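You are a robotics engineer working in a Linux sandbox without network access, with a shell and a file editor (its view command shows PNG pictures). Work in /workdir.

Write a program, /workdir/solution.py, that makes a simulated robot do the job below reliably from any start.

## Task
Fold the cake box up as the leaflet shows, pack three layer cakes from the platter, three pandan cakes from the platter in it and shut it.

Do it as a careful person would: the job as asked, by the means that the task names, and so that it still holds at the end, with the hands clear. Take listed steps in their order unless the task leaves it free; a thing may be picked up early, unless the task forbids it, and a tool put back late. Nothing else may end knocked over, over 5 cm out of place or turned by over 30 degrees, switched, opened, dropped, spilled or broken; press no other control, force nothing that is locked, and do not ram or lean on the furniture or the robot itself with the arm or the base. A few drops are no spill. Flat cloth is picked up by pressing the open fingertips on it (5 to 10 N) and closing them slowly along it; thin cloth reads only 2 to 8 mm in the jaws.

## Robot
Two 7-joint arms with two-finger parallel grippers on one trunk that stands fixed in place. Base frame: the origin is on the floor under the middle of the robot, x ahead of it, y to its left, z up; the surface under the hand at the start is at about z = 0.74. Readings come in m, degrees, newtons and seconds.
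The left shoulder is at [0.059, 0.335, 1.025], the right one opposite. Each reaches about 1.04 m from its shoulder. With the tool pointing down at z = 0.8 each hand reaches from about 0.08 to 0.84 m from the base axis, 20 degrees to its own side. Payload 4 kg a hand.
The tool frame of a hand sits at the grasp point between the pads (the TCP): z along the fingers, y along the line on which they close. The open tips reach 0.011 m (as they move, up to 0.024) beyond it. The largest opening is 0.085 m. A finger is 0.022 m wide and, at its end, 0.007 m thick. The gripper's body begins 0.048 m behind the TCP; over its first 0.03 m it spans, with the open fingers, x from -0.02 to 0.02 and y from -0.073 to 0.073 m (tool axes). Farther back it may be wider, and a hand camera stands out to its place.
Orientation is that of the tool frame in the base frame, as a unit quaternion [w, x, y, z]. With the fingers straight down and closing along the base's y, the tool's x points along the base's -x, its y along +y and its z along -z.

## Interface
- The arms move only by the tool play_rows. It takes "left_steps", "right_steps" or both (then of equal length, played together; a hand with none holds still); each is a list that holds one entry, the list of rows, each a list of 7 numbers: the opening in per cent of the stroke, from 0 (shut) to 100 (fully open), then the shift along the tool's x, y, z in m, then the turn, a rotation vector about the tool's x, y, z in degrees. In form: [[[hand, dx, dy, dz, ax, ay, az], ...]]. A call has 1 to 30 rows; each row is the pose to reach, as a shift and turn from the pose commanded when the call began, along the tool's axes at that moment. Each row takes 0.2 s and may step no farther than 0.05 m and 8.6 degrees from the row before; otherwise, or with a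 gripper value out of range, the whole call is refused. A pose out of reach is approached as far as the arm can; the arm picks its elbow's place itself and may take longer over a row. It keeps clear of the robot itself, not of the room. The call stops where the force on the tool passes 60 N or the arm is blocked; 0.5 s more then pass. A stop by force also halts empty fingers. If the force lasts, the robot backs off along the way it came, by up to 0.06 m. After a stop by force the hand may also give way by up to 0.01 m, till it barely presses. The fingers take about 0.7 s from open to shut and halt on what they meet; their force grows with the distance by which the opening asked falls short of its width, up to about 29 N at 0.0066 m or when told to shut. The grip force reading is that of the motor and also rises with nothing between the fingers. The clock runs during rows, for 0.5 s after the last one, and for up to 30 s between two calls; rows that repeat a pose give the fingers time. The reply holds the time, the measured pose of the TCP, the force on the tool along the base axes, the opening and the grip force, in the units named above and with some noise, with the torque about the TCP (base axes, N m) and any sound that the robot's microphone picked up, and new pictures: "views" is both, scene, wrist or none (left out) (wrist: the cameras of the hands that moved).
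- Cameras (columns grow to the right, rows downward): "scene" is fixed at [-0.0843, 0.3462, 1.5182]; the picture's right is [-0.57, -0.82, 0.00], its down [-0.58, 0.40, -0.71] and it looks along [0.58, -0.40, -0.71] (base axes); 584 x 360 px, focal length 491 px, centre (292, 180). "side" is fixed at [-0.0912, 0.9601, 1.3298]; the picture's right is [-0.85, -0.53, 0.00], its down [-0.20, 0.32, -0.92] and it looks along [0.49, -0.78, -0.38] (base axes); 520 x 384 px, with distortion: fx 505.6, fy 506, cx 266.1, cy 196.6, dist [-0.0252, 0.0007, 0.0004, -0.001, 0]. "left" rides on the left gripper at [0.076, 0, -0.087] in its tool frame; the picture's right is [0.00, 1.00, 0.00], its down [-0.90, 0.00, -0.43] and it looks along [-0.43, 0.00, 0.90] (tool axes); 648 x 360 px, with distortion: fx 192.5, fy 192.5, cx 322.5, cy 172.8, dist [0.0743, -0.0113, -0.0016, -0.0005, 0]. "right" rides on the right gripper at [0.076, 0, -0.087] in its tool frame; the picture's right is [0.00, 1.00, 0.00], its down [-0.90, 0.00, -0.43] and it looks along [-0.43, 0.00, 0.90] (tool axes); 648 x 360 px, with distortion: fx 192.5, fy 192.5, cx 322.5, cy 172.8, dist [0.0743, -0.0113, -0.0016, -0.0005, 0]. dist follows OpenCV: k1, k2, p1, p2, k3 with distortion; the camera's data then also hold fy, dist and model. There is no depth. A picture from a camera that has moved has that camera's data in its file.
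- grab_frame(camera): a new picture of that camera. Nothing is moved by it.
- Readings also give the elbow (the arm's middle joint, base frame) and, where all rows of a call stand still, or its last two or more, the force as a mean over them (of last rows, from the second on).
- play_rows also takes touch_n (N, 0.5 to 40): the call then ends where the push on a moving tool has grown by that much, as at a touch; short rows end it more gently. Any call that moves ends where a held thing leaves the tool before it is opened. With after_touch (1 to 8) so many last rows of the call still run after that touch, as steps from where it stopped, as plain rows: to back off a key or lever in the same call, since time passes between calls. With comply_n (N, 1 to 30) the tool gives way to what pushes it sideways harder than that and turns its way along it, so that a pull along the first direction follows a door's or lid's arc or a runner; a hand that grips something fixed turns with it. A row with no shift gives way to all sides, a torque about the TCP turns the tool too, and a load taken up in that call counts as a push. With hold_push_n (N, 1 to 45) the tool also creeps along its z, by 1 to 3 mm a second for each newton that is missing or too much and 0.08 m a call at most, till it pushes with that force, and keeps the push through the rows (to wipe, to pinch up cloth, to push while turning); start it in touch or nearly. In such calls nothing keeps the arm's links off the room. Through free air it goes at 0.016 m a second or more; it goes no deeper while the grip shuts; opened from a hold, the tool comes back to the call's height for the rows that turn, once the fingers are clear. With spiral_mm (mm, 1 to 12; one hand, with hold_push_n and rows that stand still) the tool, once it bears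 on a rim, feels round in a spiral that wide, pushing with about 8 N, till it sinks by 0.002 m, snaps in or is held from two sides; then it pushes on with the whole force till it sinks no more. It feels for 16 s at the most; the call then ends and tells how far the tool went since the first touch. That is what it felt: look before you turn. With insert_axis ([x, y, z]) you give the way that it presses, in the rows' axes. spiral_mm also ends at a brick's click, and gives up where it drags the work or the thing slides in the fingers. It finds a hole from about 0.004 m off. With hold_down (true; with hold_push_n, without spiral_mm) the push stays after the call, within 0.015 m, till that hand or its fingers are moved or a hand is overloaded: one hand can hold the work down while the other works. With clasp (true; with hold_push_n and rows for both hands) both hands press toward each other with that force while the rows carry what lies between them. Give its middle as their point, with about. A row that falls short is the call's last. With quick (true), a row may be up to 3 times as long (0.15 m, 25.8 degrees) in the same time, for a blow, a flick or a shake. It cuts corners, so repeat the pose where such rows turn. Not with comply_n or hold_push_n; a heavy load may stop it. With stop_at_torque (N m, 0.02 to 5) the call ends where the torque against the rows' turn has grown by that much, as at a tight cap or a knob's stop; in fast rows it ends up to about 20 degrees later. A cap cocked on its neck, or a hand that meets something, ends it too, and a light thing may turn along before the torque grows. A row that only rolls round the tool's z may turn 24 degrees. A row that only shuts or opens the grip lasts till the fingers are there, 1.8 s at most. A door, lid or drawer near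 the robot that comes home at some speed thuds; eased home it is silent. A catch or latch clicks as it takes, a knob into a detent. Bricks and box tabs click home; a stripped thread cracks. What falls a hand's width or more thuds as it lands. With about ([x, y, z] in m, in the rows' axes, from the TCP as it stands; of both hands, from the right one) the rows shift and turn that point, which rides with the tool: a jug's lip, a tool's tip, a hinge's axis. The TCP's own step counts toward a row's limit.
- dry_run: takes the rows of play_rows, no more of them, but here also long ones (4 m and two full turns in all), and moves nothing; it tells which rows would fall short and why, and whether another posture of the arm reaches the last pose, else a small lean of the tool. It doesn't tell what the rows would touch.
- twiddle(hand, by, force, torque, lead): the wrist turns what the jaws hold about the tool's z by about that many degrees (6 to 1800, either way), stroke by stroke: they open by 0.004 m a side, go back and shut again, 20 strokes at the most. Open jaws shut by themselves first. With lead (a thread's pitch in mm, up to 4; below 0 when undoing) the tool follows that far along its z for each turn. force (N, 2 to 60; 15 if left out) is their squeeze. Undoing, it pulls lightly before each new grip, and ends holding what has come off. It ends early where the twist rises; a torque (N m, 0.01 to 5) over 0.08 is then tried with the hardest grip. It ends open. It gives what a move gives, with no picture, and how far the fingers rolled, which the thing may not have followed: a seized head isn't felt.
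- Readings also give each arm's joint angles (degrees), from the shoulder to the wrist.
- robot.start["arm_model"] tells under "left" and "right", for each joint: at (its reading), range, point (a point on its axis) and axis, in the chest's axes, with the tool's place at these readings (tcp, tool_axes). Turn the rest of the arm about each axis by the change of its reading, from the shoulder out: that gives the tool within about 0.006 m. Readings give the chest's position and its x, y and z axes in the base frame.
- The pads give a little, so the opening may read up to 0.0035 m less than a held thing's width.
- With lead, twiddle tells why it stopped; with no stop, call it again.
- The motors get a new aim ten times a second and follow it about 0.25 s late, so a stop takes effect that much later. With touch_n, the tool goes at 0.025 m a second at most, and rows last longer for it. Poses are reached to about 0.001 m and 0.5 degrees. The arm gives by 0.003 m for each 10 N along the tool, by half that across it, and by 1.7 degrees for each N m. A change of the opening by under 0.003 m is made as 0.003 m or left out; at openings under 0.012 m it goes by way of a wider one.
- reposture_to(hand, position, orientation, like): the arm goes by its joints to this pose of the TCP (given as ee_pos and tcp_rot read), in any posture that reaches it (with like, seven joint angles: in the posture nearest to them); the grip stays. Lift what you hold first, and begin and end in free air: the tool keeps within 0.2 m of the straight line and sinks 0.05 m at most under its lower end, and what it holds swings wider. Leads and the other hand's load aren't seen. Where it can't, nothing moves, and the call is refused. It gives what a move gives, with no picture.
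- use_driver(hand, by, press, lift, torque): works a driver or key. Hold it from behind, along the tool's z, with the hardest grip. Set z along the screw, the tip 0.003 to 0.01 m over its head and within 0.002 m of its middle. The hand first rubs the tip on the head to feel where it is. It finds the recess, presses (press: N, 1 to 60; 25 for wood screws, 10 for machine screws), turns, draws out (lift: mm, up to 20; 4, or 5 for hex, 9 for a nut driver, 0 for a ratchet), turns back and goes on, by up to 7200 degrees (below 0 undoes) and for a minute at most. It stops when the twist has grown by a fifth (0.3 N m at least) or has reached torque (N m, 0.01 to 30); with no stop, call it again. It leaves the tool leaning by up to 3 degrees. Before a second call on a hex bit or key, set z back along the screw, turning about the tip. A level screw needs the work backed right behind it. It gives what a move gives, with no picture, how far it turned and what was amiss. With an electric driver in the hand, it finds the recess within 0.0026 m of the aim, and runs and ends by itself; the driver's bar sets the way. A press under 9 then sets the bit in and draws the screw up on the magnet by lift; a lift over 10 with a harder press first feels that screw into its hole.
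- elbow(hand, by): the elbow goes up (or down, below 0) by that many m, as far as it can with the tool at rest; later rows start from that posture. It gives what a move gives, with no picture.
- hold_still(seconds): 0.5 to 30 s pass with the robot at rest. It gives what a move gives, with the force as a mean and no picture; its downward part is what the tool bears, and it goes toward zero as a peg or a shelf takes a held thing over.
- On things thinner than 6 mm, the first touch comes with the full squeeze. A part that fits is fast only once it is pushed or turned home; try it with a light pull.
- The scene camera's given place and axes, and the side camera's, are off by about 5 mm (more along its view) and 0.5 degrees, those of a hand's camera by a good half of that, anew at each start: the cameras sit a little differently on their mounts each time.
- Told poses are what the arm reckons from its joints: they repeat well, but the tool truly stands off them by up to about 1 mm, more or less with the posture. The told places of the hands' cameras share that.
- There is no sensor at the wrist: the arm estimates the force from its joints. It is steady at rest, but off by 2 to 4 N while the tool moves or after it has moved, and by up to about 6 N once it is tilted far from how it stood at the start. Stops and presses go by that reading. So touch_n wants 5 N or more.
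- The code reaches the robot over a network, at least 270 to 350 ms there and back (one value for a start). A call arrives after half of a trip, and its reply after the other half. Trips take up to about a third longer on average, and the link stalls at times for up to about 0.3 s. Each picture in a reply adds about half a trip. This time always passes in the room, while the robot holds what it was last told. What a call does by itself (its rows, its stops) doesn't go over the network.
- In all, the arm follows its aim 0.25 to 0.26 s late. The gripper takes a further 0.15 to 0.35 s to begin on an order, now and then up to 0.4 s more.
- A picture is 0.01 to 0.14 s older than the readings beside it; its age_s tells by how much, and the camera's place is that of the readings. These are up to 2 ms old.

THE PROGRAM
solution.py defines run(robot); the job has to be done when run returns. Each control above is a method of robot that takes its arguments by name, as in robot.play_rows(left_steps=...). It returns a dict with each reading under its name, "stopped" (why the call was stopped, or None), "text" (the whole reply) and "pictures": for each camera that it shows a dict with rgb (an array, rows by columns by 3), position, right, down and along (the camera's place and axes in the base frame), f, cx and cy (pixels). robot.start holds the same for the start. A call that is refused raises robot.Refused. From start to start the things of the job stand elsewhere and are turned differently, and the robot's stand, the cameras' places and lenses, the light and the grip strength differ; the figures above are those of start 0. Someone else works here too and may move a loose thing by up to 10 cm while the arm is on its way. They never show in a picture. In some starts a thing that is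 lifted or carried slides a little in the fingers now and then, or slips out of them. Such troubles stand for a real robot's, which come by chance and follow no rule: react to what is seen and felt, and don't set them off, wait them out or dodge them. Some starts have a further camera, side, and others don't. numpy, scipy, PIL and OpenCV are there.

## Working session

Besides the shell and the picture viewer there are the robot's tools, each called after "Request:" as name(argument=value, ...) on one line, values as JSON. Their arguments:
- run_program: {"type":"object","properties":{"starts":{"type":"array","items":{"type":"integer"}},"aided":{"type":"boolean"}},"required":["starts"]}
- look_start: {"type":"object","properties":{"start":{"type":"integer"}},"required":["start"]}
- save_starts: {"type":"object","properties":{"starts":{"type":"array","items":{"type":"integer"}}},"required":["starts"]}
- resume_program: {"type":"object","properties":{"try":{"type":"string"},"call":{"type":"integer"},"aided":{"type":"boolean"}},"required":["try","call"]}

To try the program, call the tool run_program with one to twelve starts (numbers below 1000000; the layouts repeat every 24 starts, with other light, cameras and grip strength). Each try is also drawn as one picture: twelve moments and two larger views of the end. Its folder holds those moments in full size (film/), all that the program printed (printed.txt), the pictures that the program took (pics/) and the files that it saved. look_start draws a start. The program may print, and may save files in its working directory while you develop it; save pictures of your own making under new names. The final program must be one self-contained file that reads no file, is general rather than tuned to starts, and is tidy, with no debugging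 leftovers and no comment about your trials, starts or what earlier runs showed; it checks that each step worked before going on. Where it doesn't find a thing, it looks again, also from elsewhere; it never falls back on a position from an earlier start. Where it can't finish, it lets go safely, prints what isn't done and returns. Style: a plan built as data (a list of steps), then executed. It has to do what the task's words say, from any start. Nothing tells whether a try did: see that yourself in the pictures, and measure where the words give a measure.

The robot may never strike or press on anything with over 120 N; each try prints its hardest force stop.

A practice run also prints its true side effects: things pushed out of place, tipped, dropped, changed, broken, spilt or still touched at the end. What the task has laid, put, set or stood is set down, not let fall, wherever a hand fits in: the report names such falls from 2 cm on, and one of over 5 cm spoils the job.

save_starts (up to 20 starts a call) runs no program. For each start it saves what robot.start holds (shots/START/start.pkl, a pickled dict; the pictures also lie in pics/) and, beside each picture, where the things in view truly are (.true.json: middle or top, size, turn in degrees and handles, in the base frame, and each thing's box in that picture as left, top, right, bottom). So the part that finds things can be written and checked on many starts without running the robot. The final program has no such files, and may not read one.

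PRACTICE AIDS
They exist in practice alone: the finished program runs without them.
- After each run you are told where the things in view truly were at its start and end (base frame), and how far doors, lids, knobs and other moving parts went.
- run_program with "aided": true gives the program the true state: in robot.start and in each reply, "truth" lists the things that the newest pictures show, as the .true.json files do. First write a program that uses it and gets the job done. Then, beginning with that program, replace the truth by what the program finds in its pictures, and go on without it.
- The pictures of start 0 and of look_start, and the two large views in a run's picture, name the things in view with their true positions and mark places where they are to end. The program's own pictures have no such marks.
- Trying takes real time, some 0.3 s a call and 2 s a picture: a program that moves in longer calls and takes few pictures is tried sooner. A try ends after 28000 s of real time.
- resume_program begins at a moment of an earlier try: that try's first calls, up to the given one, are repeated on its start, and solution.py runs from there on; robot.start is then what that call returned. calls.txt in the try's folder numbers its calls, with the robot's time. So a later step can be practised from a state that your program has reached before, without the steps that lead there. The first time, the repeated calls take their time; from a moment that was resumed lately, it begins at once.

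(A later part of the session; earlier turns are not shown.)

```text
truly, parts that move: cake box right front ear turns from 90 (shut) to 0 (open) degrees: -0 at the start, -75.4 to 168.7 on the way, 89.6 at the end; cake box front wall turns from 90 (shut) to 0 (open) degrees: -0 at the start, -0 to 90.8 on the way, 89.4 at the end; cake box wall top turns from 90 (shut) to 0 (open) degrees: -0 at the start, -0 to 95 on the way, 86.7 at the end; cake box inner wall turns from 90 (shut) to 0 (open) degrees: -0 at the start, -0.1 to 154.4 on the way, 92.4 at the end; cake box right side turns from 90 (shut) to 0 (open) degrees: 0 at the start, 0 to 160.4 on the way, 89.8 at the end; cake box left front ear turns from 90 (shut) to 0 (open) degrees: -0 at the start, -70 to 168.8 on the way, 89.6 at the end; cake box right back ear turns from 90 (shut) to 0 (open) degrees: 0 at the start, -75.3 to 168.7 on the way, 90.6 at the end; cake box back wall turns from 90 (shut) to 0 (open) degrees: -0 at the start, -0.1 to 34.1 on the way, 33.8 at the end
a layer cake has slipped out of the jaws
a layer cake has slipped out of the jaws
pack layer cake 2: stopped in row 2 (left hand): the force on the tool changed by as much as was asked; the commanded pose now lies on the row's line, as far along as the tool got
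a layer cake has slipped out of the jaws
a pandan cake has slipped out of the jaws
pack pandan cake 1: the fallen pandan cake is not in sight
a pandan cake has slipped out of the jaws
pack pandan cake 2: the fallen pandan cake is not in sight
a pandan cake has slipped out of the jaws
pack pandan cake 3: the fallen pandan cake is not in sight
pack pandan cake 3: the pandan cake is gone
pack pandan cake 3: the pandan cake is gone
pack pandan cake 3: the pandan cake is gone
pack pandan cake 3: the pandan cake is gone
Not done: pack pandan cake 3; swing the lid over and tuck its flap in; press the lid home

start 4: the program ran to its end; ended at 1162 s after 606 calls; force stops 0; side effects: none; picture: runs/074_start4/film.png
truly, at the start (base frame, m): cake box middle [0.507, -0.235, 0.741], turned 159.0 degrees; layer cake middle [0.403, 0.145, 0.755], turned 117.0 degrees; cake box inside top [0.506, -0.237, 0.743], turned 159.0 degrees; layer cake middle [0.53, 0.204, 0.755], turned 119.0 degrees; layer cake middle [0.466, 0.175, 0.755], turned 110.0 degrees; pandan cake middle [0.501, 0.267, 0.755], turned 115.0 degrees; pandan cake middle [0.437, 0.238, 0.755], turned 165.0 degrees; pandan cake middle [0.373, 0.209, 0.755], turned -145.0 degrees; cake box wall top middle [0.552, -0.114, 0.741], turned to -0.0 degrees (shut 90.0, open 0.0); cake box inner wall middle [0.562, -0.089, 0.741], turned to -0.0 degrees (shut 90.0, open 0.0); cake box front wall middle [0.543, -0.14, 0.741], turned to -0.0 degrees (shut 90.0, open 0.0); cake box right front ear middle [0.434, -0.099, 0.741], turned to -0.0 degrees (shut 90.0, open 0.0); cake box left front ear middle [0.652, -0.18, 0.741], turned to -0.0 degrees (shut 90.0, open 0.0); cake box right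 side middle [0.398, -0.194, 0.741], turned to 0.0 degrees (shut 90.0, open 0.0); platter middle [0.452, 0.205, 0.746], turned 115.0 degrees; cake box left side middle [0.616, -0.276, 0.741], turned to 0.0 degrees (shut 90.0, open 0.0)
truly, at the end (base frame, m): cake box middle [0.437, 0.001, 0.741], turned 179.0 degrees; layer cake middle [0.483, -0.002, 0.754], turned -1.0 degrees; cake box inside top [0.437, -0.001, 0.743], turned 179.0 degrees; layer cake middle [0.432, -0.001, 0.754], turned -1.0 degrees; layer cake middle [0.379, -0.001, 0.754], turned -1.0 degrees; pandan cake middle [0.466, -0.044, 0.754], turned -129.0 degrees; pandan cake middle [0.405, -0.043, 0.754], turned -48.0 degrees; pandan cake middle [0.436, 0.042, 0.754], turned -109.0 degrees; cake box wall top middle [0.438, 0.075, 0.791], turned to 86.9 degrees (shut 90.0, open 0.0); cake box front wall middle [0.438, 0.078, 0.766], turned to 89.4 degrees (shut 90.0, open 0.0); cake box inner wall middle [0.438, 0.071, 0.767], turned to 92.3 degrees (shut 90.0, open 0.0); cake box right front ear middle [0.375, 0.075, 0.766], turned to 89.6 degrees (shut 90.0, open 0.0); cake box lid flap middle [0.438, 0.066, 0.764], turned to 84.7 degrees (shut 90.0, open 0.0); cake box back wall middle [0.436, -0.077, 0.766], turned to 87.6 degrees (shut 90.0, open 0.0); cake box left front ear middle [0.5, 0.074, 0.766], turned to 89.6 degrees (shut 90.0, open 0.0); cake box left back ear middle [0.5, -0.073, 0.766], turned to 89.4 degrees (shut 90.0, open 0.0)
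truly, parts that move: cake box wall top turns from 90 (shut) to 0 (open) degrees: -0 at the start, -0 to 95 on the way, 86.9 at the end; cake box inner wall turns from 90 (shut) to 0 (open) degrees: -0 at the start, -0.1 to 154.4 on the way, 92.3 at the end; cake box front wall turns from 90 (shut) to 0 (open) degrees: -0 at the start, -0 to 91.1 on the way, 89.4 at the end; cake box right front ear turns from 90 (shut) to 0 (open) degrees: -0 at the start, -75.4 to 169.2 on the way, 89.6 at the end; cake box left front ear turns from 90 (shut) to 0 (open) degrees: -0 at the start, -61.5 to 168.6 on the way, 89.6 at the end; cake box right side turns from 90 (shut) to 0 (open) degrees: 0 at the start, 0 to 160.4 on the way, 89.8 at the end; cake box left side turns from 90 (shut) to 0 (open) degrees: 0 at the start, 0 to 157 on the way, 89.8 at the end; cake box right back ear turns from 90 (shut) to 0 (open) degrees: 0 at the start, -75.3 to 169.7 on the way, 89.4 at the end
a layer cake has slipped out of the jaws
a layer cake has slipped out of the jaws
a layer cake has slipped out of the jaws
a pandan cake has slipped out of the jaws
a pandan cake has slipped out of the jaws
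a pandan cake has slipped out of the jaws

start 7: the program ran to its end; ended at 1275 s after 659 calls; force stops 0; side effects: none; picture: runs/074_start7/film.png
truly, at the start (base frame, m): cake box middle [0.569, -0.185, 0.741], turned -163.0 degrees; layer cake middle [0.614, 0.108, 0.755], turned 111.0 degrees; cake box inside top [0.57, -0.187, 0.743], turned -163.0 degrees; layer cake middle [0.48, 0.068, 0.755], turned 109.0 degrees; layer cake middle [0.547, 0.088, 0.755], turned 102.0 degrees; pandan cake middle [0.594, 0.175, 0.755], turned 107.0 degrees; pandan cake middle [0.527, 0.155, 0.755], turned 157.0 degrees; pandan cake middle [0.46, 0.135, 0.755], turned -153.0 degrees; cake box right front ear middle [0.428, -0.121, 0.741], turned to -0.0 degrees (shut 90.0, open 0.0); cake box right side middle [0.458, -0.219, 0.741], turned to 0.0 degrees (shut 90.0, open 0.0); cake box front wall middle [0.54, -0.088, 0.741], turned to -0.0 degrees (shut 90.0, open 0.0); cake box wall top middle [0.532, -0.062, 0.741], turned to -0.0 degrees (shut 90.0, open 0.0); cake box inner wall middle [0.524, -0.035, 0.741], turned to 0.0 degrees (shut 90.0, open 0.0); platter middle [0.537, 0.121, 0.746], turned 107.0 degrees; cake box right back ear middle [0.487, -0.315, 0.741], turned to 0.0 degrees (shut 90.0, open 0.0); cake box back wall middle [0.598, -0.282, 0.741], turned to -0.0 degrees (shut 90.0, open 0.0)
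truly, at the end (base frame, m): cake box middle [0.425, -0.07, 0.741], turned -178.0 degrees; layer cake middle [0.481, -0.07, 0.754], turned -178.0 degrees; cake box inside top [0.425, -0.071, 0.743], turned -178.0 degrees; layer cake middle [0.425, -0.072, 0.754], turned 2.0 degrees; layer cake middle [0.372, -0.073, 0.754], turned 2.0 degrees; pandan cake middle [0.455, -0.111, 0.754], turned -94.0 degrees; pandan cake middle [0.394, -0.112, 0.754], turned 61.0 degrees; pandan cake middle [0.424, -0.03, 0.754], turned 41.0 degrees; cake box wall top middle [0.422, 0.004, 0.791], turned to 87.2 degrees (shut 90.0, open 0.0); cake box front wall middle [0.422, 0.007, 0.766], turned to 89.4 degrees (shut 90.0, open 0.0); cake box inner wall middle [0.422, 0.0, 0.767], turned to 92.0 degrees (shut 90.0, open 0.0); cake box right front ear middle [0.36, 0.002, 0.766], turned to 89.6 degrees (shut 90.0, open 0.0); cake box lid flap middle [0.422, -0.005, 0.764], turned to 84.7 degrees (shut 90.0, open 0.0); cake box back wall middle [0.427, -0.147, 0.766], turned to 87.6 degrees (shut 90.0, open 0.0); cake box left front ear middle [0.484, 0.006, 0.766], turned to 89.6 degrees (shut 90.0, open 0.0); cake box left back ear middle [0.491, -0.141, 0.766], turned to 89.4 degrees (shut 90.0, open 0.0)
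truly, parts that move: cake box right front ear turns from 90 (shut) to 0 (open) degrees: -0 at the start, -74.7 to 168 on the way, 89.6 at the end; cake box right side turns from 90 (shut) to 0 (open) degrees: 0 at the start, -0.2 to 160.3 on the way, 89.8 at the end; cake box front wall turns from 90 (shut) to 0 (open) degrees: -0 at the start, -0 to 90.6 on the way, 89.4 at the end; cake box wall top turns from 90 (shut) to 0 (open) degrees: -0 at the start, -0 to 95 on the way, 87.2 at the end; cake box inner wall turns from 90 (shut) to 0 (open) degrees: 0 at the start, 0 to 154.4 on the way, 92 at the end; cake box right back ear turns from 90 (shut) to 0 (open) degrees: 0 at the start, -74.6 to 168.6 on the way, 89.4 at the end; cake box back wall turns from 90 (shut) to 0 (open) degrees: -0 at the start, -0.7 to 90.5 on the way, 87.6 at the end; cake box lid turns from 90 (shut) to 0 (open) degrees: 0 at the start, -0.4 to 95 on the way, 95 at the end
a layer cake has slipped out of the jaws
a layer cake has slipped out of the jaws
a layer cake has slipped out of the jaws
a pandan cake has slipped out of the jaws
a pandan cake has slipped out of the jaws
a pandan cake has slipped out of the jaws
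pack pandan cake 3: the fallen pandan cake is not in sight

start 9: the program ran to its end; ended at 956 s after 486 calls; force stops 1, the hardest at 60 N; side effects: layer cake was let fall 4 cm into its place; picture: runs/074_start9/film.png
truly, at the start (base frame, m): cake box middle [0.522, -0.209, 0.741], turned -164.0 degrees; layer cake middle [0.467, 0.177, 0.755], turned -111.0 degrees; cake box inside top [0.522, -0.211, 0.743], turned -164.0 degrees; layer cake middle [0.531, 0.148, 0.755], turned -120.0 degrees; layer cake middle [0.595, 0.119, 0.755], turned -113.0 degrees; pandan cake middle [0.566, 0.055, 0.755], turned -15.0 degrees; pandan cake middle [0.502, 0.084, 0.755], turned -65.0 degrees; pandan cake middle [0.438, 0.113, 0.755], turned -115.0 degrees; platter middle [0.517, 0.117, 0.746], turned -115.0 degrees; cake box right front ear middle [0.382, -0.142, 0.741], turned to -0.0 degrees (shut 90.0, open 0.0); cake box front wall middle [0.494, -0.112, 0.741], turned to -0.0 degrees (shut 90.0, open 0.0); cake box wall top middle [0.486, -0.085, 0.741], turned to -0.0 degrees (shut 90.0, open 0.0); cake box inner wall middle [0.479, -0.058, 0.741], turned to 0.0 degrees (shut 90.0, open 0.0); cake box right side middle [0.41, -0.241, 0.741], turned to 0.0 degrees (shut 90.0, open 0.0); green napkin middle [0.738, 0.29, 0.755], its own corners [[0.709, 0.269, 0.741], [0.684, 0.3, 0.77], [0.676, 0.351, 0.743], [0.834, 0.216, 0.741]], 29% lying open; cake box left front ear middle [0.605, -0.079, 0.741], turned to -0.0 degrees (shut 90.0, open 0.0)
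truly, at the end (base frame, m): cake box middle [0.435, -0.073, 0.741], turned 177.0 degrees; layer cake middle [0.489, -0.078, 0.754], turned -3.0 degrees; cake box inside top [0.435, -0.075, 0.743], turned 177.0 degrees; layer cake middle [0.485, 0.028, 0.751], turned 157.0 degrees; layer cake middle [0.437, -0.076, 0.754], turned 177.0 degrees; pandan cake middle [0.566, 0.055, 0.755], turned -15.0 degrees; pandan cake middle [0.502, 0.082, 0.755], turned -65.0 degrees; pandan cake middle [0.438, 0.113, 0.755], turned -115.0 degrees; cake box lid flap middle [0.425, -0.304, 0.869], turned to 67.1 degrees (shut 90.0, open 0.0); cake box left lid wing middle [0.514, -0.245, 0.826], turned to 92.7 degrees (shut 90.0, open 0.0); cake box lid middle [0.427, -0.249, 0.809], turned to -0.2 degrees (shut 90.0, open 0.0); cake box right lid wing middle [0.342, -0.237, 0.826], turned to 92.0 degrees (shut 90.0, open 0.0); cake box wall top middle [0.439, 0.0, 0.791], turned to 87.5 degrees (shut 90.0, open 0.0); cake box front wall middle [0.439, 0.004, 0.766], turned to 89.4 degrees (shut 90.0, open 0.0); cake box inner wall middle [0.439, -0.003, 0.767], turned to 91.7 degrees (shut 90.0, open 0.0); cake box right front ear middle [0.377, 0.003, 0.766], turned to 89.6 degrees (shut 90.0, open 0.0)
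truly, parts that move: cake box right front ear turns from 90 (shut) to 0 (open) degrees: -0 at the start, -71.4 to 169.5 on the way, 89.6 at the end; cake box front wall turns from 90 (shut) to 0 (open) degrees: -0 at the start, -0 to 91 on the way, 89.4 at the end; cake box wall top turns from 90 (shut) to 0 (open) degrees: -0 at the start, -0 to 95 on the way, 87.5 at the end; cake box inner wall turns from 90 (shut) to 0 (open) degrees: 0 at the start, 0 to 154.4 on the way, 91.7 at the end; cake box right side turns from 90 (shut) to 0 (open) degrees: 0 at the start, 0 to 159.5 on the way, 89.8 at the end; cake box left front ear turns from 90 (shut) to 0 (open) degrees: -0 at the start, -70.4 to 168.7 on the way, 89.6 at the end; cake box right back ear turns from 90 (shut) to 0 (open) degrees: 0 at the start, -71.3 to 168.6 on the way, 91 at the end; cake box back wall turns from 90 (shut) to 0 (open) degrees: -0 at the start, -0.1 to 34.7 on the way, 34.4 at the end
a layer cake has slipped out of the jaws
a layer cake has slipped out of the jaws
pack layer cake 2: stopped in row 6 (left hand): the force on the tool passed its limit at 60 N (the readings are from after the stop); the commanded pose is now the measured one
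pack layer cake 3: stopped in row 1 (left hand): the force on the tool changed by as much as was asked; the commanded pose now lies on the row's line, as far along as the tool got
pack layer cake 3: stopped in row 2 (left hand): the force on the tool changed by as much as was asked; the commanded pose now lies on the row's line, as far along as the tool got
pack layer cake 3: stopped in row 2 (left hand): the force on the tool changed by as much as was asked; the commanded pose now lies on the row's line, as far along as the tool got
pack layer cake 3: stopped in row 2 (left hand): the force on the tool changed by as much as was asked; the commanded pose now lies on the row's line, as far along as the tool got
pack layer cake 3: stopped in row 1 (left hand): the force on the tool changed by as much as was asked; the commanded pose now lies on the row's line, as far along as the tool got
Not done: pack layer cake 3; pack pandan cake 1; pack pandan cake 2; pack pandan cake 3; swing the lid over and tuck its flap in; press the lid home

start 10: the program ran to its end; ended at 1229 s after 651 calls; force stops 0; side effects: none; picture: runs/074_start10/film.png
truly, at the start (base frame, m): cake box middle [0.448, -0.206, 0.741], turned -179.0 degrees; layer cake middle [0.494, 0.108, 0.755], turned -168.0 degrees; cake box inside top [0.448, -0.208, 0.743], turned -179.0 degrees; layer cake middle [0.483, 0.177, 0.755], turned -175.0 degrees; layer cake middle [0.471, 0.246, 0.755], turned -166.0 degrees; pandan cake middle [0.413, 0.166, 0.755], turned -120.0 degrees; pandan cake middle [0.402, 0.235, 0.755], turned -170.0 degrees; pandan cake middle [0.425, 0.097, 0.755], turned -70.0 degrees; cake box left front ear middle [0.562, -0.101, 0.741], turned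 to -0.0 degrees (shut 90.0, open 0.0); cake box left side middle [0.564, -0.203, 0.741], turned to 0.0 degrees (shut 90.0, open 0.0); cake box front wall middle [0.446, -0.105, 0.741], turned to -0.0 degrees (shut 90.0, open 0.0); cake box wall top middle [0.445, -0.077, 0.741], turned to -0.0 degrees (shut 90.0, open 0.0); cake box inner wall middle [0.444, -0.049, 0.741], turned to -0.0 degrees (shut 90.0, open 0.0); cake box left back ear middle [0.566, -0.304, 0.741], turned to 0.0 degrees (shut 90.0, open 0.0); cake box back wall middle [0.451, -0.307, 0.741], turned to -0.0 degrees (shut 90.0, open 0.0); cake box leaflet middle [0.788, -0.039, 0.873], turned -73.0 degrees
truly, at the end (base frame, m): cake box middle [0.435, -0.039, 0.741], turned 180.0 degrees; layer cake middle [0.485, -0.042, 0.753], turned -180.0 degrees; cake box inside top [0.435, -0.041, 0.743], turned 180.0 degrees; layer cake middle [0.434, -0.041, 0.754], turned 180.0 degrees; layer cake middle [0.384, -0.038, 0.754], turned 179.0 degrees; pandan cake middle [0.436, 0.0, 0.754], turned 105.0 degrees; pandan cake middle [0.466, -0.085, 0.754], turned -106.0 degrees; pandan cake middle [0.404, -0.084, 0.754], turned 161.0 degrees; cake box wall top middle [0.436, 0.035, 0.791], turned to 87.1 degrees (shut 90.0, open 0.0); cake box front wall middle [0.436, 0.038, 0.766], turned to 89.4 degrees (shut 90.0, open 0.0); cake box inner wall middle [0.436, 0.031, 0.767], turned to 92.1 degrees (shut 90.0, open 0.0); cake box right front ear middle [0.373, 0.035, 0.766], turned to 89.6 degrees (shut 90.0, open 0.0); cake box lid flap middle [0.435, 0.026, 0.764], turned to 84.8 degrees (shut 90.0, open 0.0); cake box left front ear middle [0.498, 0.034, 0.766], turned to 89.6 degrees (shut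 90.0, open 0.0); cake box back wall middle [0.435, -0.117, 0.766], turned to 87.6 degrees (shut 90.0, open 0.0); cake box lid middle [0.435, -0.046, 0.787], turned to 94.9 degrees (shut 90.0, open 0.0)
truly, parts that move: cake box left front ear turns from 90 (shut) to 0 (open) degrees: -0 at the start, -59.6 to 168.6 on the way, 89.6 at the end; cake box left side turns from 90 (shut) to 0 (open) degrees: 0 at the start, 0 to 156.4 on the way, 89.8 at the end; cake box front wall turns from 90 (shut) to 0 (open) degrees: -0 at the start, -0 to 90.7 on the way, 89.4 at the end; cake box wall top turns from 90 (shut) to 0 (open) degrees: -0 at the start, -0 to 95 on the way, 87.1 at the end; cake box inner wall turns from 90 (shut) to 0 (open) degrees: -0 at the start, -0 to 147.8 on the way, 92.1 at the end; cake box left back ear turns from 90 (shut) to 0 (open) degrees: 0 at the start, -59.5 to 169.5 on the way, 89.4 at the end; cake box back wall turns from 90 (shut) to 0 (open) degrees: -0 at the start, -0.1 to 90.5 on the way, 87.6 at the end; cake box right side turns from 90 (shut) to 0 (open) degrees: 0 at the start, 0 to 160.6 on the way, 89.8 at the end
a layer cake has slipped out of the jaws
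a layer cake has slipped out of the jaws
a layer cake has slipped out of the jaws
pack layer cake 3: stopped in row 2 (left hand): the force on the tool changed by as much as was asked; the commanded pose now lies on the row's line, as far along as the tool got
a pandan cake has slipped out of the jaws
a pandan cake has slipped out of the jaws
a pandan cake has slipped out of the jaws

start 13: the program ran to its end; ended at 1301 s after 652 calls; force stops 0; side effects: none; picture: runs/074_start13/film.png
truly, at the start (base frame, m): cake box middle [0.401, -0.13, 0.741], turned 157.0 degrees; layer cake middle [0.439, 0.259, 0.755], turned -103.0 degrees; cake box inside top [0.4, -0.132, 0.743], turned 157.0 degrees; layer cake middle [0.508, 0.249, 0.755], turned -96.0 degrees; layer cake middle [0.37, 0.269, 0.755], turned -94.0 degrees; pandan cake middle [0.36, 0.2, 0.755], turned -98.0 degrees; pandan cake middle [0.498, 0.18, 0.755], turned 2.0 degrees; pandan cake middle [0.429, 0.19, 0.755], turned -48.0 degrees; cake box front wall middle [0.44, -0.037, 0.741], turned to -0.0 degrees (shut 90.0, open 0.0); cake box wall top middle [0.451, -0.011, 0.741], turned to -0.0 degrees (shut 90.0, open 0.0); cake box left front ear middle [0.547, -0.081, 0.741], turned to -0.0 degrees (shut 90.0, open 0.0); cake box inner wall middle [0.461, 0.014, 0.741], turned to -0.0 degrees (shut 90.0, open 0.0); cake box left side middle [0.508, -0.175, 0.741], turned to -0.0 degrees (shut 90.0, open 0.0); cake box right front ear middle [0.333, 0.009, 0.741], turned to -0.0 degrees (shut 90.0, open 0.0); cake box right side middle [0.294, -0.086, 0.741], turned to -0.0 degrees (shut 90.0, open 0.0); cake box back wall middle [0.362, -0.224, 0.741], turned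 to -0.0 degrees (shut 90.0, open 0.0)
truly, at the end (base frame, m): cake box middle [0.435, 0.004, 0.741], turned 179.0 degrees; layer cake middle [0.488, 0.001, 0.754], turned 178.0 degrees; cake box inside top [0.435, 0.003, 0.743], turned 179.0 degrees; layer cake middle [0.436, 0.002, 0.754], turned 179.0 degrees; layer cake middle [0.387, 0.003, 0.754], turned 179.0 degrees; pandan cake middle [0.468, -0.048, 0.754], turned -15.0 degrees; pandan cake middle [0.438, 0.047, 0.754], turned 113.0 degrees; pandan cake middle [0.405, -0.037, 0.754], turned -85.0 degrees; cake box wall top middle [0.437, 0.078, 0.791], turned to 87.3 degrees (shut 90.0, open 0.0); cake box front wall middle [0.437, 0.081, 0.766], turned to 89.4 degrees (shut 90.0, open 0.0); cake box inner wall middle [0.437, 0.074, 0.767], turned to 91.8 degrees (shut 90.0, open 0.0); cake box right front ear middle [0.375, 0.079, 0.766], turned to 89.6 degrees (shut 90.0, open 0.0); cake box lid flap middle [0.437, 0.069, 0.764], turned to 84.8 degrees (shut 90.0, open 0.0); cake box back wall middle [0.434, -0.073, 0.766], turned to 87.6 degrees (shut 90.0, open 0.0); cake box left front ear middle [0.5, 0.076, 0.766], turned to 89.6 degrees (shut 90.0, open 0.0); cake box left back ear middle [0.498, -0.071, 0.766], turned to 89.4 degrees (shut 90.0, open 0.0)
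truly, parts that move: cake box front wall turns from 90 (shut) to 0 (open) degrees: -0 at the start, -0 to 90.6 on the way, 89.4 at the end; cake box wall top turns from 90 (shut) to 0 (open) degrees: -0 at the start, -0 to 95 on the way, 87.3 at the end; cake box left front ear turns from 90 (shut) to 0 (open) degrees: -0 at the start, -56.6 to 168.4 on the way, 89.6 at the end; cake box inner wall turns from 90 (shut) to 0 (open) degrees: -0 at the start, -0.1 to 154.4 on the way, 91.8 at the end; cake box left side turns from 90 (shut) to 0 (open) degrees: -0 at the start, -0 to 155.6 on the way, 89.7 at the end; cake box right front ear turns from 90 (shut) to 0 (open) degrees: -0 at the start, -76.3 to 168 on the way, 89.6 at the end; cake box right side turns from 90 (shut) to 0 (open) degrees: -0 at the start, -0 to 160.6 on the way, 89.8 at the end; cake box back wall turns from 90 (shut) to 0 (open) degrees: -0 at the start, -0.1 to 90.5 on the way, 87.6 at the end
a layer cake has slipped out of the jaws
a layer cake has slipped out of the jaws
a layer cake has slipped out of the jaws
a pandan cake has slipped out of the jaws
a pandan cake has slipped out of the jaws
a pandan cake has slipped out of the jaws

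start 16: the program ran to its end; ended at 1292 s after 677 calls; force stops 0; side effects: none; picture: runs/074_start16/film.png
truly, at the start (base frame, m): cake box middle [0.418, -0.111, 0.741], turned -162.0 degrees; layer cake middle [0.452, 0.329, 0.755], turned -174.0 degrees; cake box inside top [0.418, -0.113, 0.743], turned -162.0 degrees; layer cake middle [0.457, 0.189, 0.755], turned -176.0 degrees; layer cake middle [0.455, 0.259, 0.755], turned 177.0 degrees; pandan cake middle [0.382, 0.326, 0.755], turned -178.0 degrees; pandan cake middle [0.387, 0.186, 0.755], turned -78.0 degrees; pandan cake middle [0.385, 0.256, 0.755], turned -128.0 degrees; cake box left side middle [0.528, -0.076, 0.741], turned to 0.0 degrees (shut 90.0, open 0.0); cake box front wall middle [0.387, -0.015, 0.741], turned to -0.0 degrees (shut 90.0, open 0.0); cake box left front ear middle [0.497, 0.021, 0.741], turned to -0.0 degrees (shut 90.0, open 0.0); cake box wall top middle [0.379, 0.012, 0.741], turned to -0.0 degrees (shut 90.0, open 0.0); cake box inner wall middle [0.37, 0.038, 0.741], turned to 0.0 degrees (shut 90.0, open 0.0); green napkin middle [0.688, 0.441, 0.755], its own corners [[0.659, 0.42, 0.741], [0.633, 0.45, 0.77], [0.626, 0.501, 0.743], [0.784, 0.367, 0.741]], 29% lying open; cake box back wall middle [0.448, -0.208, 0.741], turned to -0.0 degrees (shut 90.0, open 0.0); cake box left back ear middle [0.559, -0.172, 0.741], turned to 0.0 degrees (shut 90.0, open 0.0)
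truly, at the end (base frame, m): cake box middle [0.433, 0.004, 0.741], turned 179.0 degrees; layer cake middle [0.481, 0.001, 0.754], turned 179.0 degrees; cake box inside top [0.433, 0.002, 0.743], turned 179.0 degrees; layer cake middle [0.435, 0.002, 0.754], turned 179.0 degrees; layer cake middle [0.384, 0.001, 0.754], turned -1.0 degrees; pandan cake middle [0.463, -0.038, 0.754], turned -43.0 degrees; pandan cake middle [0.433, 0.048, 0.754], turned 63.0 degrees; pandan cake middle [0.401, -0.038, 0.754], turned 166.0 degrees; cake box wall top middle [0.434, 0.078, 0.791], turned to 87.2 degrees (shut 90.0, open 0.0); cake box front wall middle [0.434, 0.081, 0.766], turned to 89.4 degrees (shut 90.0, open 0.0); cake box inner wall middle [0.434, 0.074, 0.767], turned to 92.0 degrees (shut 90.0, open 0.0); cake box right front ear middle [0.372, 0.079, 0.766], turned to 89.6 degrees (shut 90.0, open 0.0); cake box lid flap middle [0.434, 0.069, 0.764], turned to 84.7 degrees (shut 90.0, open 0.0); cake box left front ear middle [0.496, 0.076, 0.766], turned to 89.6 degrees (shut 90.0, open 0.0); cake box back wall middle [0.431, -0.073, 0.766], turned to 87.6 degrees (shut 90.0, open 0.0); cake box lid middle [0.433, -0.003, 0.787], turned to 95.0 degrees (shut 90.0, open 0.0)
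truly, parts that move: cake box left side turns from 90 (shut) to 0 (open) degrees: 0 at the start, 0 to 154 on the way, 89.8 at the end; cake box front wall turns from 90 (shut) to 0 (open) degrees: -0 at the start, -0 to 91.3 on the way, 89.4 at the end; cake box left front ear turns from 90 (shut) to 0 (open) degrees: -0 at the start, -51.4 to 168.5 on the way, 89.6 at the end; cake box wall top turns from 90 (shut) to 0 (open) degrees: -0 at the start, -0 to 95 on the way, 87.2 at the end; cake box inner wall turns from 90 (shut) to 0 (open) degrees: 0 at the start, -0.1 to 154.4 on the way, 92 at the end; cake box back wall turns from 90 (shut) to 0 (open) degrees: -0 at the start, -0.1 to 90.5 on the way, 87.6 at the end; cake box left back ear turns from 90 (shut) to 0 (open) degrees: 0 at the start, -51.3 to 169.1 on the way, 89.4 at the end; cake box lid turns from 90 (shut) to 0 (open) degrees: 0 at the start, -0.4 to 95 on the way, 95 at the end
a layer cake has slipped out of the jaws
a layer cake has slipped out of the jaws
a layer cake has slipped out of the jaws
a pandan cake has slipped out of the jaws
a pandan cake has slipped out of the jaws
pack pandan cake 2: the fallen pandan cake is not in sight
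a pandan cake has slipped out of the jaws

start 19: the program ran to its end; ended at 1340 s after 698 calls; force stops 0; side effects: none; picture: runs/074_start19/film.png
truly, at the start (base frame, m): cake box middle [0.504, -0.165, 0.741], turned -170.0 degrees; layer cake middle [0.379, 0.296, 0.755], turned -40.0 degrees; cake box inside top [0.504, -0.167, 0.743], turned -170.0 degrees; layer cake middle [0.332, 0.244, 0.755], turned -47.0 degrees; layer cake middle [0.285, 0.192, 0.755], turned -38.0 degrees; pandan cake middle [0.337, 0.145, 0.755], turned -42.0 degrees; pandan cake middle [0.431, 0.249, 0.755], turned 58.0 degrees; pandan cake middle [0.384, 0.197, 0.755], turned 8.0 degrees; cake box front wall middle [0.486, -0.066, 0.741], turned to -0.0 degrees (shut 90.0, open 0.0); cake box wall top middle [0.481, -0.038, 0.741], turned to -0.0 degrees (shut 90.0, open 0.0); cake box left front ear middle [0.6, -0.043, 0.741], turned to -0.0 degrees (shut 90.0, open 0.0); cake box inner wall middle [0.476, -0.011, 0.741], turned to 0.0 degrees (shut 90.0, open 0.0); cake box left side middle [0.618, -0.144, 0.741], turned to 0.0 degrees (shut 90.0, open 0.0); cake box right front ear middle [0.371, -0.085, 0.741], turned to -0.0 degrees (shut 90.0, open 0.0); cake box right side middle [0.39, -0.186, 0.741], turned to 0.0 degrees (shut 90.0, open 0.0); cake box back wall middle [0.522, -0.265, 0.741], turned to -0.0 degrees (shut 90.0, open 0.0)
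truly, at the end (base frame, m): cake box middle [0.44, -0.006, 0.741], turned 180.0 degrees; layer cake middle [0.488, -0.01, 0.754], turned 180.0 degrees; cake box inside top [0.44, -0.008, 0.743], turned 180.0 degrees; layer cake middle [0.433, -0.009, 0.754], turned 180.0 degrees; layer cake middle [0.39, -0.009, 0.754], turned 180.0 degrees; pandan cake middle [0.439, 0.034, 0.754], turned -151.0 degrees; pandan cake middle [0.471, -0.053, 0.754], turned 21.0 degrees; pandan cake middle [0.408, -0.054, 0.754], turned 39.0 degrees; cake box wall top middle [0.44, 0.067, 0.791], turned to 85.3 degrees (shut 90.0, open 0.0); cake box front wall middle [0.44, 0.07, 0.766], turned to 89.4 degrees (shut 90.0, open 0.0); cake box inner wall middle [0.44, 0.063, 0.767], turned to 93.8 degrees (shut 90.0, open 0.0); cake box right front ear middle [0.378, 0.067, 0.766], turned to 89.6 degrees (shut 90.0, open 0.0); cake box lid flap middle [0.44, 0.059, 0.765], turned to 85.0 degrees (shut 90.0, open 0.0); cake box back wall middle [0.44, -0.084, 0.766], turned to 87.6 degrees (shut 90.0, open 0.0); cake box left front ear middle [0.503, 0.067, 0.766], turned to 89.6 degrees (shut 90.0, open 0.0); cake box left back ear middle [0.504, -0.08, 0.766], turned to 89.4 degrees (shut 90.0, open 0.0)
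truly, parts that move: cake box front wall turns from 90 (shut) to 0 (open) degrees: -0 at the start, -0 to 90.6 on the way, 89.4 at the end; cake box wall top turns from 90 (shut) to 0 (open) degrees: -0 at the start, -0 to 95 on the way, 85.3 at the end; cake box left front ear turns from 90 (shut) to 0 (open) degrees: -0 at the start, -68.1 to 168 on the way, 89.6 at the end; cake box inner wall turns from 90 (shut) to 0 (open) degrees: 0 at the start, -0.1 to 154.4 on the way, 93.8 at the end; cake box left side turns from 90 (shut) to 0 (open) degrees: 0 at the start, 0 to 158.9 on the way, 89.8 at the end; cake box right front ear turns from 90 (shut) to 0 (open) degrees: -0 at the start, -75.9 to 167.5 on the way, 89.6 at the end; cake box right side turns from 90 (shut) to 0 (open) degrees: 0 at the start, 0 to 160.5 on the way, 89.8 at the end; cake box back wall turns from 90 (shut) to 0 (open) degrees: -0 at the start, -0.1 to 90.5 on the way, 87.6 at the end
a layer cake has slipped out of the jaws
pack layer cake 1: the box has been moved
a layer cake has slipped out of the jaws
a layer cake has slipped out of the jaws
a pandan cake has slipped out of the jaws
a pandan cake has slipped out of the jaws
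a pandan cake has slipped out of the jaws
pack pandan cake 3: the fallen pandan cake is not in sight

start 21: the program ran to its end; ended at 1134 s after 586 calls; force stops 0; side effects: layer cake was let fall 3 cm into its place; picture: runs/074_start21/film.png
truly, at the start (base frame, m): cake box middle [0.519, -0.319, 0.741], turned 168.0 degrees; layer cake middle [0.54, -0.07, 0.755], turned 115.0 degrees; cake box inside top [0.519, -0.321, 0.743], turned 168.0 degrees; layer cake middle [0.604, -0.042, 0.755], turned 108.0 degrees; layer cake middle [0.669, -0.014, 0.755], turned 117.0 degrees; pandan cake middle [0.577, 0.022, 0.755], turned 163.0 degrees; pandan cake middle [0.512, -0.005, 0.755], turned -147.0 degrees; pandan cake middle [0.641, 0.05, 0.755], turned 113.0 degrees; platter middle [0.591, -0.011, 0.746], turned 113.0 degrees; cake box front wall middle [0.541, -0.22, 0.741], turned to -0.0 degrees (shut 90.0, open 0.0); cake box left side middle [0.633, -0.344, 0.741], turned to 0.0 degrees (shut 90.0, open 0.0); cake box wall top middle [0.547, -0.193, 0.741], turned to -0.0 degrees (shut 90.0, open 0.0); cake box left front ear middle [0.655, -0.244, 0.741], turned to -0.0 degrees (shut 90.0, open 0.0); cake box back wall middle [0.498, -0.418, 0.741], turned to -0.0 degrees (shut 90.0, open 0.0); cake box inner wall middle [0.553, -0.166, 0.741], turned to -0.0 degrees (shut 90.0, open 0.0); cake box right side middle [0.406, -0.294, 0.741], turned to 0.0 degrees (shut 90.0, open 0.0)
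truly, at the end (base frame, m): cake box middle [0.435, -0.216, 0.741], turned 179.0 degrees; layer cake middle [0.488, -0.218, 0.754], turned 179.0 degrees; cake box inside top [0.435, -0.217, 0.743], turned 179.0 degrees; layer cake middle [0.667, -0.022, 0.765], turned 87.0 degrees; layer cake middle [0.433, -0.218, 0.754], turned -1.0 degrees; pandan cake middle [0.577, 0.022, 0.755], turned 163.0 degrees; pandan cake middle [0.513, -0.005, 0.755], turned -147.0 degrees; pandan cake middle [0.641, 0.05, 0.755], turned 113.0 degrees; cake box lid flap middle [0.43, -0.446, 0.871], turned to 67.3 degrees (shut 90.0, open 0.0); cake box left lid wing middle [0.518, -0.385, 0.827], turned to 92.3 degrees (shut 90.0, open 0.0); cake box lid middle [0.431, -0.391, 0.81], turned to -0.1 degrees (shut 90.0, open 0.0); cake box right lid wing middle [0.345, -0.381, 0.827], turned to 91.9 degrees (shut 90.0, open 0.0); cake box wall top middle [0.437, -0.142, 0.791], turned to 86.6 degrees (shut 90.0, open 0.0); cake box front wall middle [0.437, -0.139, 0.766], turned to 89.4 degrees (shut 90.0, open 0.0); cake box inner wall middle [0.437, -0.146, 0.767], turned to 92.5 degrees (shut 90.0, open 0.0); cake box right front ear middle [0.375, -0.141, 0.766], turned to 89.6 degrees (shut 90.0, open 0.0)
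truly, parts that move: cake box front wall turns from 90 (shut) to 0 (open) degrees: -0 at the start, -0 to 90.6 on the way, 89.4 at the end; cake box left side turns from 90 (shut) to 0 (open) degrees: 0 at the start, 0 to 160.7 on the way, 89.8 at the end; cake box wall top turns from 90 (shut) to 0 (open) degrees: -0 at the start, -0 to 95 on the way, 86.6 at the end; cake box left front ear turns from 90 (shut) to 0 (open) degrees: -0 at the start, -77 to 168.5 on the way, 89.6 at the end; cake box back wall turns from 90 (shut) to 0 (open) degrees: -0 at the start, -0.1 to 34.8 on the way, 34.7 at the end; cake box inner wall turns from 90 (shut) to 0 (open) degrees: -0 at the start, -0 to 154.4 on the way, 92.5 at the end; cake box right side turns from 90 (shut) to 0 (open) degrees: 0 at the start, 0 to 160 on the way, 89.8 at the end; cake box right front ear turns from 90 (shut) to 0 (open) degrees: -0 at the start, -73.5 to 168.6 on the way, 89.6 at the end
a layer cake has slipped out of the jaws
a layer cake has slipped out of the jaws
pack layer cake 2: the fallen layer cake is not in sight
a layer cake has slipped out of the jaws
pack layer cake 2: the fallen layer cake is not in sight
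pack layer cake 3: the layer cake is gone
pack layer cake 3: the layer cake is gone
pack layer cake 3: the layer cake is gone
pack layer cake 3: the layer cake is gone
pack layer cake 3: the layer cake is gone
Not done: pack layer cake 3; pack pandan cake 1; pack pandan cake 2; pack pandan cake 3; swing the lid over and tuck its flap in; press the lid home

start 22: the program ran to its end; ended at 1380 s after 694 calls; force stops 0; side effects: none; picture: runs/074_start22/film.png
truly, at the start (base frame, m): cake box middle [0.452, -0.132, 0.741], turned 177.0 degrees; layer cake middle [0.513, 0.232, 0.755], turned -126.0 degrees; cake box inside top [0.451, -0.134, 0.743], turned 177.0 degrees; layer cake middle [0.457, 0.274, 0.755], turned -133.0 degrees; layer cake middle [0.402, 0.317, 0.755], turned -124.0 degrees; pandan cake middle [0.47, 0.176, 0.755], turned -28.0 degrees; pandan cake middle [0.415, 0.219, 0.755], turned -78.0 degrees; pandan cake middle [0.359, 0.262, 0.755], turned -128.0 degrees; cake box front wall middle [0.457, -0.031, 0.741], turned to -0.0 degrees (shut 90.0, open 0.0); cake box wall top middle [0.459, -0.003, 0.741], turned to -0.0 degrees (shut 90.0, open 0.0); cake box inner wall middle [0.46, 0.025, 0.741], turned to 0.0 degrees (shut 90.0, open 0.0); cake box left front ear middle [0.573, -0.036, 0.741], turned to -0.0 degrees (shut 90.0, open 0.0); cake box right front ear middle [0.341, -0.023, 0.741], turned to -0.0 degrees (shut 90.0, open 0.0); cake box left side middle [0.568, -0.138, 0.741], turned to 0.0 degrees (shut 90.0, open 0.0); cake box right side middle [0.336, -0.125, 0.741], turned to 0.0 degrees (shut 90.0, open 0.0); platter middle [0.437, 0.247, 0.746], turned -128.0 degrees
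truly, at the end (base frame, m): cake box middle [0.436, 0.002, 0.741], turned -180.0 degrees; layer cake middle [0.385, -0.002, 0.754], turned -180.0 degrees; cake box inside top [0.436, 0.001, 0.743], turned -180.0 degrees; layer cake middle [0.488, -0.001, 0.754], turned -180.0 degrees; layer cake middle [0.435, 0.0, 0.754], turned -180.0 degrees; pandan cake middle [0.435, 0.042, 0.754], turned 127.0 degrees; pandan cake middle [0.465, -0.039, 0.754], turned -63.0 degrees; pandan cake middle [0.404, -0.043, 0.754], turned 13.0 degrees; cake box wall top middle [0.435, 0.076, 0.791], turned to 87.3 degrees (shut 90.0, open 0.0); cake box front wall middle [0.435, 0.079, 0.766], turned to 89.4 degrees (shut 90.0, open 0.0); cake box inner wall middle [0.435, 0.072, 0.767], turned to 91.8 degrees (shut 90.0, open 0.0); cake box right front ear middle [0.373, 0.075, 0.766], turned to 89.6 degrees (shut 90.0, open 0.0); cake box lid flap middle [0.435, 0.067, 0.764], turned to 84.7 degrees (shut 90.0, open 0.0); cake box back wall middle [0.436, -0.075, 0.766], turned to 87.6 degrees (shut 90.0, open 0.0); cake box left front ear middle [0.497, 0.076, 0.766], turned to 89.6 degrees (shut 90.0, open 0.0); cake box left back ear middle [0.5, -0.071, 0.766], turned to 89.4 degrees (shut 90.0, open 0.0)
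truly, parts that move: cake box front wall turns from 90 (shut) to 0 (open) degrees: -0 at the start, -0 to 90.9 on the way, 89.4 at the end; cake box wall top turns from 90 (shut) to 0 (open) degrees: -0 at the start, -0 to 95 on the way, 87.3 at the end; cake box inner wall turns from 90 (shut) to 0 (open) degrees: 0 at the start, 0 to 154.4 on the way, 91.8 at the end; cake box left front ear turns from 90 (shut) to 0 (open) degrees: -0 at the start, -66.4 to 168.3 on the way, 89.6 at the end; cake box right front ear turns from 90 (shut) to 0 (open) degrees: -0 at the start, -75.7 to 169 on the way, 89.6 at the end; cake box left side turns from 90 (shut) to 0 (open) degrees: 0 at the start, 0 to 158.4 on the way, 89.8 at the end; cake box right side turns from 90 (shut) to 0 (open) degrees: 0 at the start, 0 to 160.5 on the way, 89.8 at the end; cake box back wall turns from 90 (shut) to 0 (open) degrees: -0 at the start, -0.1 to 90.5 on the way, 87.6 at the end
a layer cake has slipped out of the jaws
a layer cake has slipped out of the jaws
a layer cake has slipped out of the jaws
a pandan cake has slipped out of the jaws
a pandan cake has slipped out of the jaws
a pandan cake has slipped out of the jaws
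```

```bash
cd /workdir; for s in 0 2; do echo "=== $s"; sed -n '/## pack layer cake 1/,$p' runs/074_start$s/log.txt | grep -E "^##|DROP|LOST|MOVED|look q|TRY|put_back|draw_clear|stopped" | sed -E 's/\(-?[0-9] -?[0-9] 1 -?[0-9] t0\)//; s/array//; s/ +/ /g; s/ p-?[0-9]+,-[0-9]+:[0-9.]+//g' | cut -c1-125 | tail -26; done
```

```text
=== 0
## pack layer cake 1
348 TRY 0
DROP at y -68
356 MOVED layer cake [0.484 0.049 0.758] tilt 90
370 look q0.29 shift 0 0.0 l75,-198:0.98 l-64,-218:0.76
370 TRY 1
376 close_on:1106 cake[ 1. -1. -21.] t0 w38.0 g0.7 stopped in row 5 (left hand): the held thing left the tool; the commanded 
387 look q0.29 shift 0 0.0 l-63,-218:0.76 l-53,1:0.59
## pack layer cake 2
387 TRY 0
393 close_on:1106 cake[ 1. -2. -22.] t0 w28.1 g0.0 stopped in row 5 (left hand): the held thing left the tool; the commanded 
402 LOST layer (42, 30, 22) 0 yaw 100 fit 0.98 at [ -66. -216.] room 28 ('err', ([ 2., 1., -15.]), 'tilt', 0)
406 look q0.29 shift 0 0.0 l-65,-218:0.73 l-53,1:0.58
406 TRY 1
420 LOST layer (42, 30, 22) 0 yaw 100 fit 0.98 at [ -65. -217.] room 28 ('err', ([ 1., 1., -15.]), 'tilt', 0)
424 look q0.29 shift 0 0.0 l-65,-218:0.73 l-53,1:0.59
424 TRY 2
438 LOST layer (42, 30, 22) 0 yaw 100 fit 0.98 at [ -66. -217.] room 28 ('err', ([ 3., 1., -15.]), 'tilt', 0)
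442 look q0.29 shift 0 0.0 l-65,-218:0.73 l-53,1:0.59
442 TRY 3
456 LOST layer (42, 30, 22) 0 yaw 100 fit 0.98 at [ -67. -218.] room 28 ('err', ([ 3., 2., -15.]), 'tilt', 0)
460 look q0.29 shift 0 0.0 l-66,-218:0.73 l-53,1:0.58
460 TRY 4
474 LOST layer (42, 30, 22) 0 yaw 100 fit 0.98 at [ -68. -218.] room 28 ('err', ([ 3., 2., -15.]), 'tilt', 0)
478 look q0.28 shift 0 0.0 l-67,-218:0.72 l-53,1:0.60
=== 2
410 MOVED layer cake [0.458 0.091 0.765] tilt 90
423 LOST layer (22, 30, 42) 90 yaw 80 fit 0.85 at [ -25. -119.] room 28 ('err', ([ 3., 2., -25.]), 'tilt', 90)
430 put_back:1139 cake[ -1. -6. -33.] t90 w28.5 g1.3 
431 put_back:1140 cake[ -3. 7. -34.] t90 w28.5 g1.3 
432 put_back:1140 cake[ -0. -20. -26.] t40 w28.5 g0.7 
441 LOST layer (42, 30, 22) 0 yaw 88 fit 0.99 at [ -28. -146.] room 28 ('err', ([ 3., 0., -15.]), 'tilt', 0)
445 look q0.32 shift 0 0.0 l-25,-145:0.68 l-52,0:0.57 l-94,-140:0.43
445 TRY 1
462 look q0.32 shift 0 0.0 l0,0:0.62 l-52,0:0.49 l-94,-140:0.46
## pack layer cake 3
462 TRY 0
468 close_on:1106 cake[ -0. -0. -22.] t0 w28.8 g0.1 stopped in row 5 (left hand): the held thing left the tool; the commanded
477 LOST layer (42, 30, 22) 0 yaw 100 fit 0.98 at [ -98. -142.] room 28 ('err', ([ 3., 1., -15.]), 'tilt', 0)
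481 look q0.32 shift 0 0.0 l1,-0:0.60 l-52,-0:0.50 l-94,-141:0.43
481 TRY 1
495 LOST layer (42, 30, 22) 0 yaw 100 fit 0.99 at [ -98. -142.] room 28 ('err', ([ 3., 1., -15.]), 'tilt', 0)
499 look q0.32 shift 0 0.0 l1,-0:0.61 l-51,-0:0.48 l-95,-141:0.42
499 TRY 2
513 LOST layer (42, 30, 22) 0 yaw 104 fit 0.99 at [ -99. -142.] room 28 ('err', ([ 3., 1., -15.]), 'tilt', 0)
517 look q0.32 shift 0 0.0 l1,0:0.63 l-52,-0:0.48 l-96,-141:0.39
517 TRY 3
531 LOST layer (42, 30, 22) 0 yaw 104 fit 0.99 at [-100. -143.] room 28 ('err', ([ 3., 1., -15.]), 'tilt', 0)
535 look q0.32 shift 0 0.0 l1,0:0.64 l-52,-0:0.49 l-100,-143:0.99
535 TRY 4
549 LOST layer (42, 30, 22) 0 yaw 104 fit 0.98 at [-100. -142.] room 28 ('err', ([ 3., -0., -15.]), 'tilt', 0)
553 look q0.31 shift 0 0.0 l0,0:0.63 l-51,0:0.49 l-97,-141:0.40
```

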